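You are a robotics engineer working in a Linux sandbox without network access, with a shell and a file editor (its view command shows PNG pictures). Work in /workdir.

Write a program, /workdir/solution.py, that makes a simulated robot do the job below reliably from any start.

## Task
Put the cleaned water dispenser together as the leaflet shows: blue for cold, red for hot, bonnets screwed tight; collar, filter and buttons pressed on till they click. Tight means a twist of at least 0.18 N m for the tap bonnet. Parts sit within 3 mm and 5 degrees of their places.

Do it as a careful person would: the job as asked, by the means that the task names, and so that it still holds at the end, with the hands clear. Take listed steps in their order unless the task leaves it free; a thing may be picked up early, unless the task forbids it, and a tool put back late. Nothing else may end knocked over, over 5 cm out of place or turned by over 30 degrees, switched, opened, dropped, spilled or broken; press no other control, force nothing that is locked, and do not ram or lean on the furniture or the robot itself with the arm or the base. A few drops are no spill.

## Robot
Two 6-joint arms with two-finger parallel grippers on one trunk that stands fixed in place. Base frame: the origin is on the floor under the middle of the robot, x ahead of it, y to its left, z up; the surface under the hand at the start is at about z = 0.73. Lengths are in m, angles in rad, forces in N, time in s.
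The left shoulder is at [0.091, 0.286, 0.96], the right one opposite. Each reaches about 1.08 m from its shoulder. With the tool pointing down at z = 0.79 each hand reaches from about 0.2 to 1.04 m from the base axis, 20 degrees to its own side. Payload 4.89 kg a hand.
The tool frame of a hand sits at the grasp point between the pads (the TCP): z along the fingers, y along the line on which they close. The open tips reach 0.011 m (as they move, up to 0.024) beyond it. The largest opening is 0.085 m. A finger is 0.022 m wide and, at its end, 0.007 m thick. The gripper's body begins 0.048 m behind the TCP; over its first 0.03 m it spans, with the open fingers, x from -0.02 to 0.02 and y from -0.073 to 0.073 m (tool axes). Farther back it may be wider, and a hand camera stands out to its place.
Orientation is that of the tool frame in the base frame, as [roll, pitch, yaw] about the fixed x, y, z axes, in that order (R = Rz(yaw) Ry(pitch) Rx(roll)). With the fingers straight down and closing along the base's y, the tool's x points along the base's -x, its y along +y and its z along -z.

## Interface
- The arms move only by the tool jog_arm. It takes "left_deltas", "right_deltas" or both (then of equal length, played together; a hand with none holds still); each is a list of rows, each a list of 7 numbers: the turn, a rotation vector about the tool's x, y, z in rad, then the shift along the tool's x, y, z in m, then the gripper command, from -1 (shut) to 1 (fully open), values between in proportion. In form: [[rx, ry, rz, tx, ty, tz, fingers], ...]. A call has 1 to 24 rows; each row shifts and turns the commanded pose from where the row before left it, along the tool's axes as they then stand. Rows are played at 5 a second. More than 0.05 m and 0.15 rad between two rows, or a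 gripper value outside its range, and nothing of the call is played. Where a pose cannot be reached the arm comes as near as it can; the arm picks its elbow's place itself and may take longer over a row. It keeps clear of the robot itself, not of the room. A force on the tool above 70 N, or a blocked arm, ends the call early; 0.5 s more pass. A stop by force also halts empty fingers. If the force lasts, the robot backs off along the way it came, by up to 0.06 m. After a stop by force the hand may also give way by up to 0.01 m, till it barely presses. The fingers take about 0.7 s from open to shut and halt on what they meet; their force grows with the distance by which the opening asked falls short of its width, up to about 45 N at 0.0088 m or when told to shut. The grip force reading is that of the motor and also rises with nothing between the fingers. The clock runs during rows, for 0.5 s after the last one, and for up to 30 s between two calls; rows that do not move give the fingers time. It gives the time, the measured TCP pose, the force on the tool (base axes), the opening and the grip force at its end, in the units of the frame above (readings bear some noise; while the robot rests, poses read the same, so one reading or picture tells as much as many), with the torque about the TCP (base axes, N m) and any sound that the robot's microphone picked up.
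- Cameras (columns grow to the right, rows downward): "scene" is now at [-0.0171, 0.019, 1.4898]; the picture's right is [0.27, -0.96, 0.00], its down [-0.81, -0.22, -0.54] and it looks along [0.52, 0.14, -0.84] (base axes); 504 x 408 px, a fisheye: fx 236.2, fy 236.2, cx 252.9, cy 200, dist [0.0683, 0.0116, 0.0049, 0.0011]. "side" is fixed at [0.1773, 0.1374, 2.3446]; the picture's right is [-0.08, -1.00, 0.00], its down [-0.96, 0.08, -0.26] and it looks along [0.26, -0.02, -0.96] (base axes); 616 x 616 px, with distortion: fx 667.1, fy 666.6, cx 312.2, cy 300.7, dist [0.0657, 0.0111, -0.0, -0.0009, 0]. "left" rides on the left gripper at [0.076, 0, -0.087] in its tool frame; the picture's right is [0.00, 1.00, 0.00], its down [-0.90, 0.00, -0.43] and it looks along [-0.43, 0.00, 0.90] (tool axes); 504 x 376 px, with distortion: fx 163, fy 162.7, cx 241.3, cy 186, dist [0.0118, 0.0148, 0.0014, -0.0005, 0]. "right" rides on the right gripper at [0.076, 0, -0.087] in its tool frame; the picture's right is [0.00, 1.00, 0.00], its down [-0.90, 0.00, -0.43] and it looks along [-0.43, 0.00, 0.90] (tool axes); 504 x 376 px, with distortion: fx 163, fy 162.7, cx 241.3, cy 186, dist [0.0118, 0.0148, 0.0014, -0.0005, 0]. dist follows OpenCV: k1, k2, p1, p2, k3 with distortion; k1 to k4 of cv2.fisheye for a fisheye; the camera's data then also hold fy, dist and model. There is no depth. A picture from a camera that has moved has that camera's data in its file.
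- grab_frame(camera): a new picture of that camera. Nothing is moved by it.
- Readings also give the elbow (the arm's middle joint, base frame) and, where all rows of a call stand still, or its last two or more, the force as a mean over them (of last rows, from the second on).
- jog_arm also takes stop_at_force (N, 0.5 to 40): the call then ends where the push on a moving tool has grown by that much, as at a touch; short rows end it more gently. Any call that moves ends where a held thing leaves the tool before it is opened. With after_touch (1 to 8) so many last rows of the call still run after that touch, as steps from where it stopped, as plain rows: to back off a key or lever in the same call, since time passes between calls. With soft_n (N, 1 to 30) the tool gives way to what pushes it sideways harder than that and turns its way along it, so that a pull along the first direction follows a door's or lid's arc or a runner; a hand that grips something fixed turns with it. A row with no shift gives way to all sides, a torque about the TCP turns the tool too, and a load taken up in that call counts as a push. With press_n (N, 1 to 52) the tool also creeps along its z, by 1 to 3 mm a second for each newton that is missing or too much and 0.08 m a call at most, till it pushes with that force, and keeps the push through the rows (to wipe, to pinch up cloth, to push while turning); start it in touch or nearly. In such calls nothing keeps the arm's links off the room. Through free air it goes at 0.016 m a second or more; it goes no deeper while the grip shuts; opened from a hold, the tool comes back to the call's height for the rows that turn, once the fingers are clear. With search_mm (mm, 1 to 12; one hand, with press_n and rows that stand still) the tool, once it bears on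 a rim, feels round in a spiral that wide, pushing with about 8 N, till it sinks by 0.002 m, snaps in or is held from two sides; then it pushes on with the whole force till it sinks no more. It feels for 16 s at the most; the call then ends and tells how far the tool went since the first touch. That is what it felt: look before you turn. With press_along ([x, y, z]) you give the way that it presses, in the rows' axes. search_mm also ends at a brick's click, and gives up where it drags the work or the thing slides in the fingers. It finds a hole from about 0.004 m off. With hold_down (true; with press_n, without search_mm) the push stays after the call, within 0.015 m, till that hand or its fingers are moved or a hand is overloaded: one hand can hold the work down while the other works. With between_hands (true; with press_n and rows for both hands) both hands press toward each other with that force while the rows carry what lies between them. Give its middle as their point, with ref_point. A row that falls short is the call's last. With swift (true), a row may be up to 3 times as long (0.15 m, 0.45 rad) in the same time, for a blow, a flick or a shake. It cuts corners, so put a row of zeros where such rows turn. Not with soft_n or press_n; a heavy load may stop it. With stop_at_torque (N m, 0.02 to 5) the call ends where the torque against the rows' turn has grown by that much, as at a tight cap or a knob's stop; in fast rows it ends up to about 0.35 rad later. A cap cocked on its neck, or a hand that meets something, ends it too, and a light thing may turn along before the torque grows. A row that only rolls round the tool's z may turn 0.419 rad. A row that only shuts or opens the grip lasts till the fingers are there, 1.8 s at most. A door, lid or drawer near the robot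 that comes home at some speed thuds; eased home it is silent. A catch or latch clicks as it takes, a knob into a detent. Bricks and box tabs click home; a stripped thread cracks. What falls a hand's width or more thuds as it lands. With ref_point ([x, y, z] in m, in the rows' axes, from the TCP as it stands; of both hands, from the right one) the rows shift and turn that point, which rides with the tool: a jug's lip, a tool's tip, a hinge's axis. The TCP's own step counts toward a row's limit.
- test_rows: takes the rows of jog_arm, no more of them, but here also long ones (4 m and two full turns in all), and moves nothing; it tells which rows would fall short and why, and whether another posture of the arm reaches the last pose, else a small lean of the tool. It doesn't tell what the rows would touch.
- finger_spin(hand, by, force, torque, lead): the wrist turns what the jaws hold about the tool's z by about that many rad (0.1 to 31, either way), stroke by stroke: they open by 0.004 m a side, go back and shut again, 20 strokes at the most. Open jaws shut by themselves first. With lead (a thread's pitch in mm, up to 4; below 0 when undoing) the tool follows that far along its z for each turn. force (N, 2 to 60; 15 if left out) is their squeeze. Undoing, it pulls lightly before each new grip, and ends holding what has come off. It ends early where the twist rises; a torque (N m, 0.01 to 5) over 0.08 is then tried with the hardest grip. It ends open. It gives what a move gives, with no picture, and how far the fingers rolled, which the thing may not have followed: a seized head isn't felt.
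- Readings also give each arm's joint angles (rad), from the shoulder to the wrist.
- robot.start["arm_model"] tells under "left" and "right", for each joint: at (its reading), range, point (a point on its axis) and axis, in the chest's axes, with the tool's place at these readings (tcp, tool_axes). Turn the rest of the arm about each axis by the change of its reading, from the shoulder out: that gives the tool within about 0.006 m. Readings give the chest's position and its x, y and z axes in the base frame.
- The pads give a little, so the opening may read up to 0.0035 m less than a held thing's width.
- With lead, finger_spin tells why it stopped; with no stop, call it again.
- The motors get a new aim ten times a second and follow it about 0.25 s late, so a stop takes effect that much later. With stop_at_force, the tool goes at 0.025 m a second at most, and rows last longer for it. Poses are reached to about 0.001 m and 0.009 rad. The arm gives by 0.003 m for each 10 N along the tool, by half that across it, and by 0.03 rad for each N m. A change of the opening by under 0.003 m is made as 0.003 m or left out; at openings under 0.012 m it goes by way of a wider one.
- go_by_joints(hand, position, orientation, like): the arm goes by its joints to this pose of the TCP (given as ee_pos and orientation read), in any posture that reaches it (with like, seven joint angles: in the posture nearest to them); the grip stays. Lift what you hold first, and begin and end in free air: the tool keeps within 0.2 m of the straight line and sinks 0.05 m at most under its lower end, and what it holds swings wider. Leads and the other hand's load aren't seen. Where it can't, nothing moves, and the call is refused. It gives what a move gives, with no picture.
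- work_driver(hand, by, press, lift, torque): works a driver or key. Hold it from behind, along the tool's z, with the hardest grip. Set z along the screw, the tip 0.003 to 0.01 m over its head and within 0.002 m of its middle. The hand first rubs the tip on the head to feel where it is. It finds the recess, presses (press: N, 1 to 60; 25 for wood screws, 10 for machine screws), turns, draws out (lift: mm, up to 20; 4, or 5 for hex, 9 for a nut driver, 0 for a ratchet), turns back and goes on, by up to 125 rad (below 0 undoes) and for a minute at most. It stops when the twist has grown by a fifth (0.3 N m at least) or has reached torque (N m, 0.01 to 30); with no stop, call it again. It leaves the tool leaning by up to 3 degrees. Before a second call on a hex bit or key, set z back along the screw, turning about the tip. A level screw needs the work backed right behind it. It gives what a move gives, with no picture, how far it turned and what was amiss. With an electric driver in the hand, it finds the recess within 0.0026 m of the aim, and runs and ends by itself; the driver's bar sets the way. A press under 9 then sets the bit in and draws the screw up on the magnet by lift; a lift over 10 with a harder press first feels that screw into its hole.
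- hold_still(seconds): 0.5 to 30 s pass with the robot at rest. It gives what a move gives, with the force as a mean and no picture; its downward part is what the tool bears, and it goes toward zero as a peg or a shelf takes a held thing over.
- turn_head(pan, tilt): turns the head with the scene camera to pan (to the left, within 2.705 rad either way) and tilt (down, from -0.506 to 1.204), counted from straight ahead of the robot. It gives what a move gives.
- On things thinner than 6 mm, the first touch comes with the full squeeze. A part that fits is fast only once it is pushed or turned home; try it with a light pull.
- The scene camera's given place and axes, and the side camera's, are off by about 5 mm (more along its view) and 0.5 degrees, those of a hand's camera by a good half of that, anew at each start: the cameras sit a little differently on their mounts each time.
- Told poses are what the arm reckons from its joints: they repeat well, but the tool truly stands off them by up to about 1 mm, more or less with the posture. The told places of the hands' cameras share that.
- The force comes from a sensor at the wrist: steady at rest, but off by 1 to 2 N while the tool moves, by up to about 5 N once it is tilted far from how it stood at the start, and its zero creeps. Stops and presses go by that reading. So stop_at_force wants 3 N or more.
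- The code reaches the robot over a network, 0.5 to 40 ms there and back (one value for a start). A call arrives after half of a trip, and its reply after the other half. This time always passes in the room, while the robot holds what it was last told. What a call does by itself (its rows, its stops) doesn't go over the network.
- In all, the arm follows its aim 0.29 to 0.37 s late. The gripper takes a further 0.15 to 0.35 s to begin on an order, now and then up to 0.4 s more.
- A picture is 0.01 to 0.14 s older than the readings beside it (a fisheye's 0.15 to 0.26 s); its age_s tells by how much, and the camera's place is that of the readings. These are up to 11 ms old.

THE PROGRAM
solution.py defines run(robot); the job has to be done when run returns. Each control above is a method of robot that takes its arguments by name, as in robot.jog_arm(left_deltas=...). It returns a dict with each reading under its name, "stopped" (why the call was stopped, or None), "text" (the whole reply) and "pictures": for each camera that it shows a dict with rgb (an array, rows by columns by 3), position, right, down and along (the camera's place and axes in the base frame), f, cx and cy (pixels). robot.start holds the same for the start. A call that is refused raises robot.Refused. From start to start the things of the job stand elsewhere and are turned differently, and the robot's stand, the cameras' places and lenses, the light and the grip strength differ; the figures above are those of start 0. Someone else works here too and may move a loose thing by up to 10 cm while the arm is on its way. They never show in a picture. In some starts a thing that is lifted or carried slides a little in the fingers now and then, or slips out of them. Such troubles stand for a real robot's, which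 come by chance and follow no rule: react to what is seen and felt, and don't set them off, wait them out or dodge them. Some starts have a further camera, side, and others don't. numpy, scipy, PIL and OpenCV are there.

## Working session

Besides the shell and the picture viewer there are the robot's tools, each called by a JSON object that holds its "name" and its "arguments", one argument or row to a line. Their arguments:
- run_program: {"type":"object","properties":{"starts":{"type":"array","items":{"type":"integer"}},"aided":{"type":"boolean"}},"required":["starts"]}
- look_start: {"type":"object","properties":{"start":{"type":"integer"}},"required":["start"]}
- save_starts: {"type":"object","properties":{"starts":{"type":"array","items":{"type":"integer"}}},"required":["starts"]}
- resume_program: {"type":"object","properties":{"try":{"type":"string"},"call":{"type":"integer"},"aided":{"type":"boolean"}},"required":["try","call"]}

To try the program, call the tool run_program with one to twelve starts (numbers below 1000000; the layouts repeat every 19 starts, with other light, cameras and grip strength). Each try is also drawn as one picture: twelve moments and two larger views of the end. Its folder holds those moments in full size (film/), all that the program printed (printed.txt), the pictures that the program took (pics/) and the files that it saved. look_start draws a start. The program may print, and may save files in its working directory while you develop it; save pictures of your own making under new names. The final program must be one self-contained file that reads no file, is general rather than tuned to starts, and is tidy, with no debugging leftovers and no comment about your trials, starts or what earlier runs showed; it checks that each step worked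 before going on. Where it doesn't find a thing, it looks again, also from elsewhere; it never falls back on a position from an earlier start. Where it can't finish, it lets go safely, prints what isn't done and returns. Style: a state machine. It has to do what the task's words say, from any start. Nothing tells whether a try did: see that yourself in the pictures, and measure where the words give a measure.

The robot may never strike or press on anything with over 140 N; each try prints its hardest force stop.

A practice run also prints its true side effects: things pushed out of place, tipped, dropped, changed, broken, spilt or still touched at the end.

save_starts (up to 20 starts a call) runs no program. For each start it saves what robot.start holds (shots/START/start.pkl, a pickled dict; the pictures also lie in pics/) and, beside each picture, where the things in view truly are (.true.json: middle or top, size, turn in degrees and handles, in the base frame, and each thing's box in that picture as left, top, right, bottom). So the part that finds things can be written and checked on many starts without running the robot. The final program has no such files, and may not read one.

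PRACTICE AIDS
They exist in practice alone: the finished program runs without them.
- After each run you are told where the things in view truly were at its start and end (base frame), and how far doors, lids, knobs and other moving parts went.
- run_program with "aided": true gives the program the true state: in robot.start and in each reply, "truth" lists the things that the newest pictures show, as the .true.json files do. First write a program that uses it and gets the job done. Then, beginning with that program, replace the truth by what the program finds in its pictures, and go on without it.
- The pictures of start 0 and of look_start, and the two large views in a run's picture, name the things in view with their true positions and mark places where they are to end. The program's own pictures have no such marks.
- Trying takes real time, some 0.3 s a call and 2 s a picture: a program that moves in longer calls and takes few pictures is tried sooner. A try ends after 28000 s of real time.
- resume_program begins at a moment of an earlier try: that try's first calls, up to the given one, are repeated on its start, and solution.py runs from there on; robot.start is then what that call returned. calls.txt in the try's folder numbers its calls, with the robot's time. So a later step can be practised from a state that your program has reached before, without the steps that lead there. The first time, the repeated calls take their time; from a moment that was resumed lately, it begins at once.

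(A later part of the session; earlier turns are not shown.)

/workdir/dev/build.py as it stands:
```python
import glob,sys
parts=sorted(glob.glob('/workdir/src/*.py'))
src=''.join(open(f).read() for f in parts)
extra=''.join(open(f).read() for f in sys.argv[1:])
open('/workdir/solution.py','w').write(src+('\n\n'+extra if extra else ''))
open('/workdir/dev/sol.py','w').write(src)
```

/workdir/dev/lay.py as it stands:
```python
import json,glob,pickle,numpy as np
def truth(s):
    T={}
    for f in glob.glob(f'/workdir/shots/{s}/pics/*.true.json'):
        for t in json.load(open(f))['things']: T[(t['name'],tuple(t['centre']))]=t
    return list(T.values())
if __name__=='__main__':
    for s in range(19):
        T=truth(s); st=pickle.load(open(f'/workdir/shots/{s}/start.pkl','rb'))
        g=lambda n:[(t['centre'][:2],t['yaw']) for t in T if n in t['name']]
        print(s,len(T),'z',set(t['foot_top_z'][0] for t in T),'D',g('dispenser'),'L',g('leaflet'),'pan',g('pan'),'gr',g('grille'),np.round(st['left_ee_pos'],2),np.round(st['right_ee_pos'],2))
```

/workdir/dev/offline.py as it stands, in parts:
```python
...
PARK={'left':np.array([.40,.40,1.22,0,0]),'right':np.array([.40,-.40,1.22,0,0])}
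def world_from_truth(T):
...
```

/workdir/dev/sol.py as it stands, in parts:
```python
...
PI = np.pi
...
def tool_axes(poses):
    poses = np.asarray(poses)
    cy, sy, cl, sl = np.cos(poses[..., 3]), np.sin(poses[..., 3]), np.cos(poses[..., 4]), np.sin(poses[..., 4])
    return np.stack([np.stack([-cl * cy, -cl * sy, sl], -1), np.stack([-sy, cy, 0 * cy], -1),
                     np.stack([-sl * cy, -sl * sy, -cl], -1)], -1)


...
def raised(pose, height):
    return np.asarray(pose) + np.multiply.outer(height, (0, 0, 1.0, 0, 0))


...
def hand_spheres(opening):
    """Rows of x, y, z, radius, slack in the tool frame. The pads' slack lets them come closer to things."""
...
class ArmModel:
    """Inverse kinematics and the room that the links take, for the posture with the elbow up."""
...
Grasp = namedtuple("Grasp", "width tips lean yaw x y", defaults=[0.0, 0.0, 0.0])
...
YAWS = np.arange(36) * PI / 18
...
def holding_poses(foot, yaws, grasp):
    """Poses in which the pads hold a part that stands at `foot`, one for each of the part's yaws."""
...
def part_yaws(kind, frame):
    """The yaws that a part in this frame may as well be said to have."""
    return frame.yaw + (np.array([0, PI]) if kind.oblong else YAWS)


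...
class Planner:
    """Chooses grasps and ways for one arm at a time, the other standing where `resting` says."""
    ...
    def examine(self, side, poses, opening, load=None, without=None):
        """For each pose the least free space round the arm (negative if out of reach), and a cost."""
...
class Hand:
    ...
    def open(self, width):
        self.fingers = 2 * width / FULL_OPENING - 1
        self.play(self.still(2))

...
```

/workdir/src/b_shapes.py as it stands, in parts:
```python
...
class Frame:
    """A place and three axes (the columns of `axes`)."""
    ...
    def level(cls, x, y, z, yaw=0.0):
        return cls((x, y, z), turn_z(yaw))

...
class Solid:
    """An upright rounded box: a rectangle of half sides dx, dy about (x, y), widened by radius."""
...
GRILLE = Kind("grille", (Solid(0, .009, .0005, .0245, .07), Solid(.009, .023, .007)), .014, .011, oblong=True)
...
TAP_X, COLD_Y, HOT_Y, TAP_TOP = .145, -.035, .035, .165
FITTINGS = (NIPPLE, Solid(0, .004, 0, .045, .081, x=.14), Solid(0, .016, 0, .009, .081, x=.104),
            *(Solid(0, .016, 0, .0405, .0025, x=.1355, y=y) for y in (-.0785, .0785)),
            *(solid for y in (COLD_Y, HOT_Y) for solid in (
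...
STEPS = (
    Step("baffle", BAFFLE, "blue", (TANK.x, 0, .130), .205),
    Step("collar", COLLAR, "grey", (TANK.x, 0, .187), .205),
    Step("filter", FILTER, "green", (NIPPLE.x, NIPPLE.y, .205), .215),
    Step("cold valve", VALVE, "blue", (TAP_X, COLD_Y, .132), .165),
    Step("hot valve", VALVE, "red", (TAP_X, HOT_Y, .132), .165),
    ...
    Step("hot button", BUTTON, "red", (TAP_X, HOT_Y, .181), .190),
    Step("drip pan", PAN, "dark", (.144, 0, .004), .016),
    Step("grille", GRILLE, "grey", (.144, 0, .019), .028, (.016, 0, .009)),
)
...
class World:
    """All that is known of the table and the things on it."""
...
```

View /workdir/tmp/a.png

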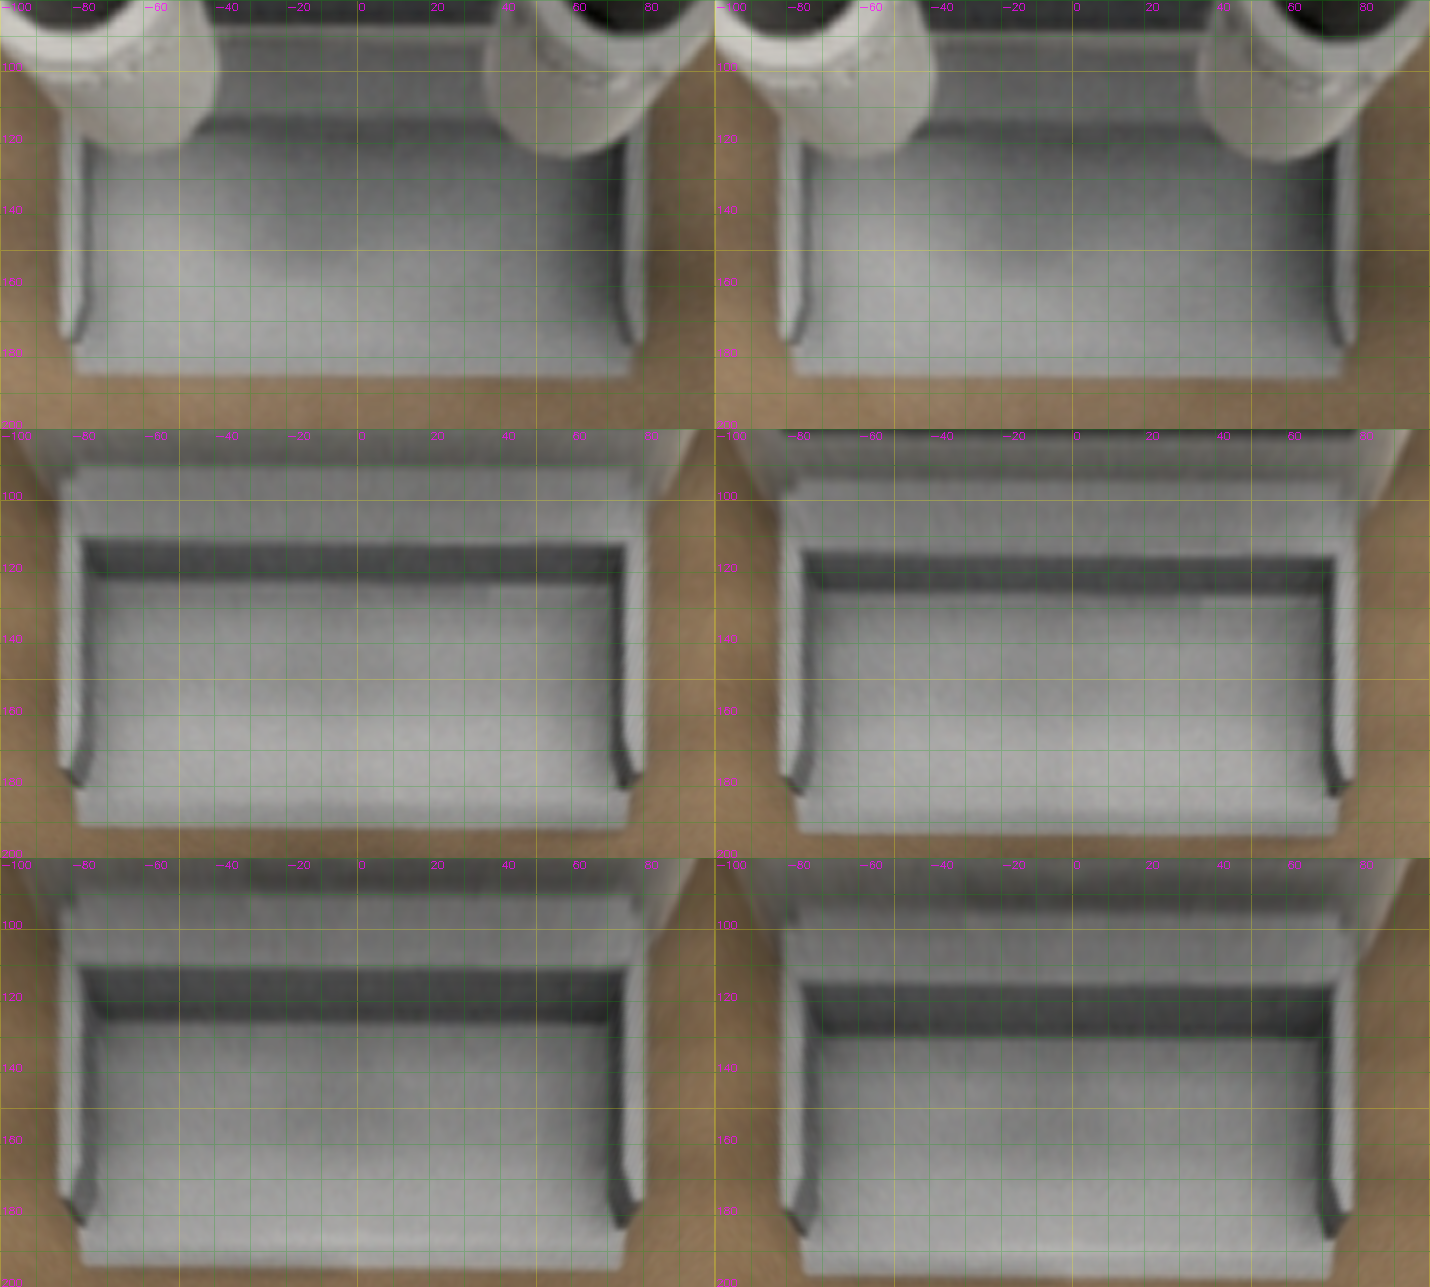

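```bash
cd /workdir; python - <<'E'
import re
s=open('src/b_shapes.py').read()
s=s.replace("Solid(0, .016, 0, .009, .081, x=.104)","Solid(0, .02, 0, .01, .081, x=.1055)").replace("Solid(0, .016, 0, .0405, .0025, x=.1355, y=y)","Solid(0, .02, 0, .0405, .0025, x=.1355, y=y)")
s=s.replace('(.144, 0, .004), .016)','(TAP_X, 0, .004), .02)').replace('(.144, 0, .019), .028','(TAP_X, 0, .019), .028')
open('src/b_shapes.py','w').write(s)
E
python dev/build.py; cd dev; cat > m4.py <<'E'
from offline import *
for s in (0,3,4,5,13):
    st=pickle.load(open(f'/workdir/shots/{s}/start.pkl','rb'))
    A={h:ArmModel(st['arm_model'][h],st['chest position']) for h in ('left','right')}
    w=world_from_truth(truth(s)); w.loose=[]; w.fitted=list(STEPS[:-1]); P=Planner(w,A,PARK); print('START',s,w.dispenser.origin,np.degrees(w.dispenser.yaw))
    for lean in (50,55,60,65,70):
      out=[]
      for y in (.055,.062):
        for off in (0,.003):
            g=Grasp(.05,.002,np.radians(lean),-PI/2,0,-y)
            fr=w.dispenser@Frame.level(.145+off,0,.028)
            poses=holding_poses(fr.origin,part_yaws(GRILLE,fr),g)
            out.append(np.max([P.examine(h,poses,.056)[0] for h in A],0)*1e3)
      w2=World(.73); P2=Planner(w2,A,PARK)
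      pt=holding_poses(np.array([.6,.2,.73]),YAWS,g); hs=hand_spheres(.07); c=np.einsum("nij,mj->nmi", tool_axes(pt), hs[:, :3]) + pt[:, None, :3]
      print('  lean',lean,np.round(out,1).tolist(),'table gap body',((c[0,:,2]-hs[:,3]-.73)[hs[:,3]>.015]).min().round(4))
    # knob grasp
    fr=w.dispenser@Frame.level(.145,0,.019)
    for lean in (-30,-35,-40,-45,-50,45,55,60,65,70):
        g=Grasp(.014,.011,np.radians(lean)); poses=holding_poses(fr.origin,fr.yaw+YAWS,g)
        f=np.max([np.minimum(P.examine(h,poses,.022)[0],P.examine(h,raised(poses,.012),.022)[0]) for h in A],0)
        print('  knob',lean,{int(np.degrees(YAWS[i]).round()):round(float(f[i])*1e3,1) for i in np.flatnonzero(f>0.001)})
E
python m4.py
```

```text
START 0 [0.615 0.1   0.73 ] -180.0
  lean 50 [[-7.2, -7.2], [-4.7, -4.7], [-3.7, -3.7], [-1.3, -1.3]] table gap body 0.0341
  lean 55 [[-5.8, -10.8], [-3.2, -9.5], [-1.6, -6.1], [0.8, -4.9]] table gap body 0.0241
  lean 60 [[-3.9, -5.1], [-1.5, -4.1], [-0.2, -0.2], [2.4, 2.4]] table gap body 0.0139
  lean 65 [[-2.0, -2.0], [0.5, 0.5], [1.5, 1.5], [3.9, 3.9]] table gap body 0.0034
  lean 70 [[-0.8, -0.8], [1.9, 1.9], [3.1, 3.1], [5.4, 5.4]] table gap body -0.0073
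  knob -30 {}
  knob -35 {180: 3.1}
  knob -40 {170: 5.2, 180: 5.2, 190: 5.2}
  knob -45 {150: 1.9, 160: 5.2, 170: 5.2, 180: 5.2, 210: 1.9}
  knob -50 {140: 1.2, 150: 5.1, 160: 5.1, 170: 5.1, 210: 5.1, 220: 1.2}
  knob 45 {}
  knob 55 {340: 2.5}
  knob 60 {330: 5.1}
  knob 65 {40: 5.1, 50: 5.1, 310: 2.4, 320: 5.1, 330: 5.1}
  knob 70 {50: 5.1, 310: 2.9, 320: 5.1}
START 3 [ 0.735 -0.05   0.73 ] 0.0
  lean 50 [[-7.2, -7.2], [-4.7, -4.7], [-3.7, -3.7], [-1.3, -1.3]] table gap body 0.0341
  lean 55 [[-5.8, -5.8], [-3.2, -3.2], [-1.6, -1.6], [0.8, 0.8]] table gap body 0.0241
  lean 60 [[-3.9, -3.9], [-1.5, -1.5], [-0.2, -0.2], [2.4, 2.4]] table gap body 0.0139
  lean 65 [[-2.0, -2.0], [0.5, 0.5], [1.5, 1.5], [3.9, 3.9]] table gap body 0.0034
  lean 70 [[-0.8, -0.8], [1.9, 1.9], [3.1, 3.1], [5.4, 5.4]] table gap body -0.0073
  knob -30 {}
  knob -35 {}
  knob -40 {}
  knob -45 {}
  knob -50 {}
  knob 45 {}
  knob 55 {}
  knob 60 {}
  knob 65 {}
  knob 70 {80: 2.1}
START 4 [0.785 0.1   0.73 ] 0.0
  lean 50 [[-56.3, -7.2], [-63.7, -4.7], [-50.6, -3.7], [-57.4, -1.3]] table gap body 0.0341
  lean 55 [[-58.8, -5.8], [-65.5, -3.2], [-53.6, -1.6], [-59.7, 0.8]] table gap body 0.0241
  lean 60 [[-65.3, -3.9], [-66.0, -1.5], [-60.1, -0.2], [-66.0, 2.4]] table gap body 0.0139
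  lean 65 [[-66.0, -2.0], [-66.0, 0.5], [-66.0, 1.5], [-66.0, 3.9]] table gap body 0.0034
  lean 70 [[-66.0, -0.8], [-66.0, 1.9], [-66.0, 3.1], [-66.0, 5.4]] table gap body -0.0073
  knob -30 {}
  knob -35 {}
  knob -40 {}
  knob -45 {}
  knob -50 {}
  knob 45 {}
  knob 55 {}
  knob 60 {}
  knob 65 {}
  knob 70 {}
START 5 [ 0.685 -0.1    0.73 ] 0.0
  lean 50 [[-7.2, -7.2], [-4.7, -4.7], [-3.7, -3.7], [-1.3, -1.3]] table gap body 0.0341
  lean 55 [[-5.8, -5.8], [-3.2, -3.2], [-1.6, -1.6], [0.8, 0.8]] table gap body 0.0241
  lean 60 [[-3.9, -3.9], [-1.5, -1.5], [-0.2, -0.2], [2.4, 2.4]] table gap body 0.0139
  lean 65 [[-2.0, -2.0], [0.5, 0.5], [1.5, 1.5], [3.9, 3.9]] table gap body 0.0034
  lean 70 [[-0.8, -0.8], [1.9, 1.9], [3.1, 3.1], [5.4, 5.4]] table gap body -0.0073
  knob -30 {}
  knob -35 {}
  knob -40 {}
  knob -45 {}
  knob -50 {}
  knob 45 {}
  knob 55 {}
  knob 60 {}
  knob 65 {}
  knob 70 {70: 5.1, 80: 2.1, 280: 2.1}
START 13 [0.735 0.05  0.73 ] 0.0
  lean 50 [[-7.2, -7.2], [-4.7, -4.7], [-3.7, -3.7], [-1.3, -1.3]] table gap body 0.0341
  lean 55 [[-5.8, -5.8], [-3.2, -3.2], [-1.6, -1.6], [0.8, 0.8]] table gap body 0.0241
  lean 60 [[-3.9, -3.9], [-1.5, -1.5], [-0.2, -0.2], [2.4, 2.4]] table gap body 0.0139
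  lean 65 [[-2.0, -2.0], [0.5, 0.5], [1.5, 1.5], [3.9, 3.9]] table gap body 0.0034
  lean 70 [[-3.6, -0.8], [-5.9, 1.9], [-1.8, 3.1], [-4.1, 5.4]] table gap body -0.0073
  knob -30 {}
  knob -35 {}
  knob -40 {}
  knob -45 {}
  knob -50 {}
  knob 45 {}
  knob 55 {}
  knob 60 {}
  knob 65 {}
  knob 70 {80: 2.1}
```

```bash
cd /workdir; for r in 010 011 012 013; do echo "== $r"; sed -n '/^def run/,$p' runs/${r}_start0/solution.py | cut -c1-220 | head -40; cut -c1-230 runs/${r}_start0/printed.txt | tail -22; done
```

```text
== 010
def run(robot):
    x=X(robot); h='right'; x.grip[h]=-1
    print(x.last['text'])
    x.jog(h,[[0,0,0,0,0,0,-1]]*5,press_n=4); x.st(h,4); tb(x)
    x.jog(h,[[0,0,0,0,0,0,-1]]*5,press_n=8); x.st(h,8); tb(x)
    for i in range(4):
        x.jog(h,[[0,0,0.1,0,0,0,-1]]*4,press_n=6); x.st(h,'turn'); tb(x)
    x.snap(h,'turned')
    for i in range(3):
        x.last=robot.finger_spin(hand=h,by=6.28,force=20,torque=0.25,lead=2.0); print(x.last['text']); x.st(h,'spin'); tb(x)
        x.snap(h,f'spin{i}')
left_gripper_width: 0.0248
left_gripper_force: 0.0
left_joint angles: [-0.309, -0.175, 0.0, 1.836, 1.665, 1.573, -0.304]
left_elbow: [-0.008, 0.391, 1.379]
right_ee_pos: [0.4708, 0.1347, 0.9126]
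right_orientation: [3.135, 0.004, 3.082]
right_force: [0.0, -0.2, -0.1]
right_mean force: [0.0, -0.35, 0.0]
right_wrist_torque: [0.01, 0.01, 0.01]
right_gripper_width: 0.052
right_gripper_force: 0.1
right_joint angles: [0.737, 0.548, 0.0, 1.47, 2.025, 1.569, 0.796]
right_elbow: [0.2192, -0.266, 1.3232]
chest position: [-0.0001, -0.0, 0.9599]
chest axes: [[1.0, 0.0, 0.0], [0.0, 1.0, 0.0], [0.0, 0.0, 1.0]]
head pan, tilt: [0.271, 1.0]
fingers rolled: 5.376
strokes: 4
stopped: the twist at the wrist rose to the torque asked for
   spin t 399.5 p [470.8 134.7 912.6] F [0.0, -0.2, -0.1] T [0.01, 0.01, 0.01] w 0.052 0.1
   TRUTH tap bonnet [0.47, 0.134, 0.895] 42.0 0 [0.884, 0.905]
   TRUTH desk water dispenser [0.57, 0.1, 0.837] -90.0 0 [0.73, 0.945]
== 011
def run(robot):
    x=X(robot); h='right'; x.grip[h]=G(0.052)
    x.jog(h,[[0,0,0,0,0,0,x.grip[h]]]*2); x.st(h)
    x.fingers(h,-1); x.st(h); tb(x)
    for i in range(25):
        x.jog(h,[[0,0,0.04,0,0,0,-1]]+[[0,0,0,0,0,0,-1]]*2); x.st(h,round(x.last[h+'_orientation'][2],3)); 
        if i%3==0: tb(x)
        if 'heard' in x.last['text']: break
    tb(x); tb(x,'dispenser')
    x.fingers(h,G(0.052)); x.st(h); tb(x)
   TRUTH tap bonnet [0.47, 0.134, 0.895] 15.0 0 [0.884, 0.905]
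   2.541 t 421.7 p [470.6 134.2 912.9] F [3.7, 2.0, -0.6] T [-0.41, 0.52, 0.68] w 0.0353 44.9
   2.504 t 423.0 p [470.6 134.2 912.8] F [-2.0, -2.2, 1.6] T [0.46, -0.48, 0.72] w 0.0353 44.4
   2.464 t 424.4 p [470.6 134.1 912.7] F [-1.7, -2.8, 3.0] T [-0.07, 0.14, 0.98] w 0.0353 45.3
   TRUTH tap bonnet [0.47, 0.134, 0.895] 10.0 0 [0.884, 0.905]
   2.428 t 425.7 p [470.4 134.2 912.6] F [1.5, 0.6, -0.1] T [0.23, -0.2, 0.75] w 0.0356 45.2
   2.382 t 427.0 p [470.3 134.2 912.5] F [0.0, -0.2, 0.1] T [0.35, -0.35, 0.62] w 0.0356 44.9
   2.34 t 428.3 p [470.3 134.3 912.1] F [-1.4, -2.1, 0.3] T [0.31, -0.17, 0.67] w 0.0356 45.3
   TRUTH tap bonnet [0.47, 0.134, 0.895] 8.0 0 [0.884, 0.905]
   2.304 t 429.6 p [470.6 134.  912.1] F [-1.1, -2.5, 0.2] T [0.38, -0.29, 0.58] w 0.036 44.5
   2.262 t 430.9 p [470.2 134.2 912.1] F [0.4, -2.6, 0.5] T [0.27, -0.19, 0.52] w 0.036 44.8
   2.218 t 432.2 p [470.4 133.9 912.1] F [1.7, -0.6, -0.2] T [0.13, -0.07, 0.63] w 0.036 45.1
   TRUTH tap bonnet [0.47, 0.134, 0.895] 7.0 0 [0.884, 0.905]
   2.175 t 433.6 p [470.1 134.3 912.1] F [1.4, -2.1, 0.0] T [-0.23, 0.36, 0.42] w 0.036 44.6
   2.138 t 434.9 p [470.3 134.  912.2] F [-1.3, -2.2, -0.2] T [0.1, -0.01, 0.49] w 0.036 45.0
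   2.096 t 436.2 p [470.2 134.2 912.2] F [-5.0, -6.9, 2.0] T [-0.09, 0.11, 0.45] w 0.0356 45.1
   TRUTH tap bonnet [0.47, 0.134, 0.895] 7.0 0 [0.884, 0.905]
   TRUTH tap bonnet [0.47, 0.134, 0.895] 7.0 0 [0.884, 0.905]
   TRUTH desk water dispenser [0.57, 0.1, 0.837] -90.0 0 [0.73, 0.945]
grip 0.0527 0.1
    t 438.8 p [470.2 134.1 912.1] F [0.4, -0.3, 0.4] T [0.05, 0.05, 0.0] w 0.0527 0.1
   TRUTH tap bonnet [0.47, 0.134, 0.895] 7.0 0 [0.884, 0.905]
== 012
def run(robot):
    x=X(robot); h='right'; x.grip[h]=G(0.052); x.grip['left']=G(0.0248)
    T=[0.4705,0.1345]
    x.move(h,[*T,1.03],DOWN); x.snap(h,'bonnet_done'); x.move(h,[0.5,-0.25,1.1],DOWN)
    h='left'
    pick(x,h,[0.673,0.274,0.757],0.024,'button',R=Rz(np.pi/2)@DOWN,hz=1.05)
    x.move(h,[*T,1.05],DOWN); exact(x,h,[*T,0.965],DOWN); x.snap(h,'button_over'); tb(x,'button')
    down(x,h,0.03,step=0.002); tb(x,'button'); x.snap(h,'button_touch')
    for f in (5,10,15,20,25,30,35,40):
        x.jog(h,[[0,0,0,0,0,0,-1]]*5,press_n=f); x.st(h,f); tb(x,'button'); tb(x,'valve')
        if 'heard' in x.last['text']: break
    x.fingers(h,G(0.04)); x.st(h); sync(x,h); x.snap(h,'button_done'); tb(x,'button'); tb(x,'valve')
    x.move(h,[*T,1.03],DOWN); x.snap(h,'button_done2')
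   TRUTH tap button [0.473, 0.134, 0.929] -2.0 9 [0.918, 0.939]
   TRUTH tap valve [0.474, 0.137, 0.891] -127.0 0 [0.862, 0.92]
   20 t 448.9 p [471.  134.1 948. ] F [-3.7, 1.4, 20.2] T [0.13, 0.12, 0.01] w 0.0239 45.0
   TRUTH tap button [0.473, 0.134, 0.929] -2.0 9 [0.918, 0.939]
   TRUTH tap valve [0.474, 0.137, 0.891] -127.0 0 [0.862, 0.92]
   25 t 450.7 p [471.  134.1 948. ] F [-4.8, 1.6, 25.2] T [0.2, 0.12, 0.03] w 0.0239 44.8
   TRUTH tap button [0.474, 0.133, 0.929] -2.0 8 [0.918, 0.939]
   TRUTH tap valve [0.474, 0.137, 0.891] -127.0 0 [0.862, 0.92]
   30 t 452.4 p [471.7 133.9 946.9] F [-3.7, 2.4, 29.0] T [0.18, 0.17, 0.01] w 0.0239 45.4
   TRUTH tap button [0.474, 0.133, 0.928] -1.0 4 [0.919, 0.937]
   TRUTH tap valve [0.474, 0.137, 0.891] -127.0 0 [0.862, 0.92]
   35 t 454.2 p [472.3 133.9 946. ] F [-5.1, 3.4, 34.1] T [0.23, 0.06, 0.01] w 0.0239 44.9
   TRUTH tap button [0.475, 0.133, 0.928] -1.0 0 [0.92, 0.936]
   TRUTH tap valve [0.474, 0.137, 0.891] -127.0 0 [0.862, 0.92]
   40 t 456.0 p [472.6 133.6 944.5] F [-5.0, 3.7, 38.6] T [0.24, 0.08, 0.04] w 0.0239 44.7
   TRUTH tap button [0.475, 0.133, 0.928] 0.0 0 [0.92, 0.936]
   TRUTH tap valve [0.474, 0.137, 0.891] -127.0 0 [0.862, 0.92]
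grip 0.04 0.1
    t 458.1 p [473.3 133.9 944.6] F [0.3, -0.1, 1.0] T [0.02, 0.04, -0.01] w 0.04 0.1
   TRUTH tap button [0.48, 0.127, 0.917] 22.0 90 [0.9, 0.934]
   TRUTH tap valve [0.474, 0.137, 0.891] -127.0 0 [0.862, 0.92]
move left [0.4705 0.1345 1.03  ] err mm [ 0.5 -0.1  0.1] rot [-0.0036  0.005  -0.0036] F [0.3, 0.0, -0.5] t 460.5 pics []
== 013
def run(robot):
    x=X(robot); h='right'; x.grip[h]=G(0.052); x.grip['left']=G(0.0248)
    T=[0.4705,0.1345]
    x.move(h,[*T,1.03],DOWN); x.snap(h,'bonnet_done'); x.move(h,[0.5,-0.25,1.1],DOWN)
    h='left'
    pick(x,h,[0.673,0.274,0.757],0.024,'button',R=Rz(-np.pi/2)@DOWN,hz=1.05)
    x.move(h,[*T,1.05],DOWN); exact(x,h,[*T,0.965],DOWN); x.snap(h,'button_over'); tb(x,'button')
    down(x,h,0.03,step=0.002); tb(x,'button'); x.snap(h,'button_touch')
    for f in (5,10,15,20,25,30,35,40):
        x.jog(h,[[0,0,0,0,0,0,-1]]*5,press_n=f); x.st(h,f); tb(x,'button'); tb(x,'valve')
        if 'heard' in x.last['text']: break
    x.fingers(h,G(0.04)); x.st(h); sync(x,h); x.snap(h,'button_done'); tb(x,'button'); tb(x,'valve')
    x.move(h,[*T,1.03],DOWN); x.snap(h,'button_done2')
   TRUTH tap valve [0.47, 0.134, 0.891] -124.0 0 [0.862, 0.92]
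   10 t 438.0 p [470.4 134.1 939.2] F [0.2, -2.6, 9.4] T [-0.04, 0.06, 0.0] w 0.0239 45.6
   TRUTH tap button [0.47, 0.134, 0.92] 178.0 0 [0.912, 0.928]
   TRUTH tap valve [0.47, 0.134, 0.891] -124.0 0 [0.862, 0.92]
   15 t 439.7 p [470.5 134.  939.2] F [-1.0, -2.0, 14.5] T [-0.03, 0.02, -0.01] w 0.0239 44.9
   TRUTH tap button [0.47, 0.134, 0.92] 178.0 0 [0.912, 0.928]
   TRUTH tap valve [0.47, 0.134, 0.891] -124.0 0 [0.862, 0.92]
   20 t 441.5 p [470.8 134.  939.1] F [-2.1, -1.8, 19.3] T [0.0, 0.06, 0.0] w 0.0239 45.1
   TRUTH tap button [0.47, 0.134, 0.92] 178.0 0 [0.912, 0.928]
   TRUTH tap valve [0.47, 0.134, 0.891] -124.0 0 [0.862, 0.92]
   25 t 443.3 p [471.  134.1 939. ] F [-3.0, -1.3, 23.8] T [0.0, 0.09, 0.0] w 0.0239 44.6
   TRUTH tap button [0.47, 0.134, 0.92] 178.0 0 [0.912, 0.928]
   TRUTH tap valve [0.47, 0.134, 0.891] -124.0 0 [0.862, 0.92]
   TEXT heard: snap
   30 t 445.0 p [470.5 133.9 938. ] F [-4.9, -1.0, 28.2] T [0.03, 0.18, -0.03] w 0.0239 44.8
   TRUTH tap button [0.47, 0.134, 0.919] 178.0 0 [0.911, 0.927]
   TRUTH tap valve [0.47, 0.134, 0.891] -124.0 0 [0.862, 0.92]
grip 0.04 0.1
    t 447.2 p [471.  134.1 938.1] F [0.0, -0.2, 0.5] T [0.02, 0.0, -0.01] w 0.04 0.1
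   TRUTH tap button [0.47, 0.134, 0.919] 178.0 0 [0.911, 0.927]
   TRUTH tap valve [0.47, 0.134, 0.891] -124.0 0 [0.862, 0.92]
move left [0.4705 0.1345 1.03  ] err mm [0.1 0.4 0. ] rot [-0.0036 -0.      0.0016] F [0.1, -0.1, -0.3] t 449.5 pics []
```

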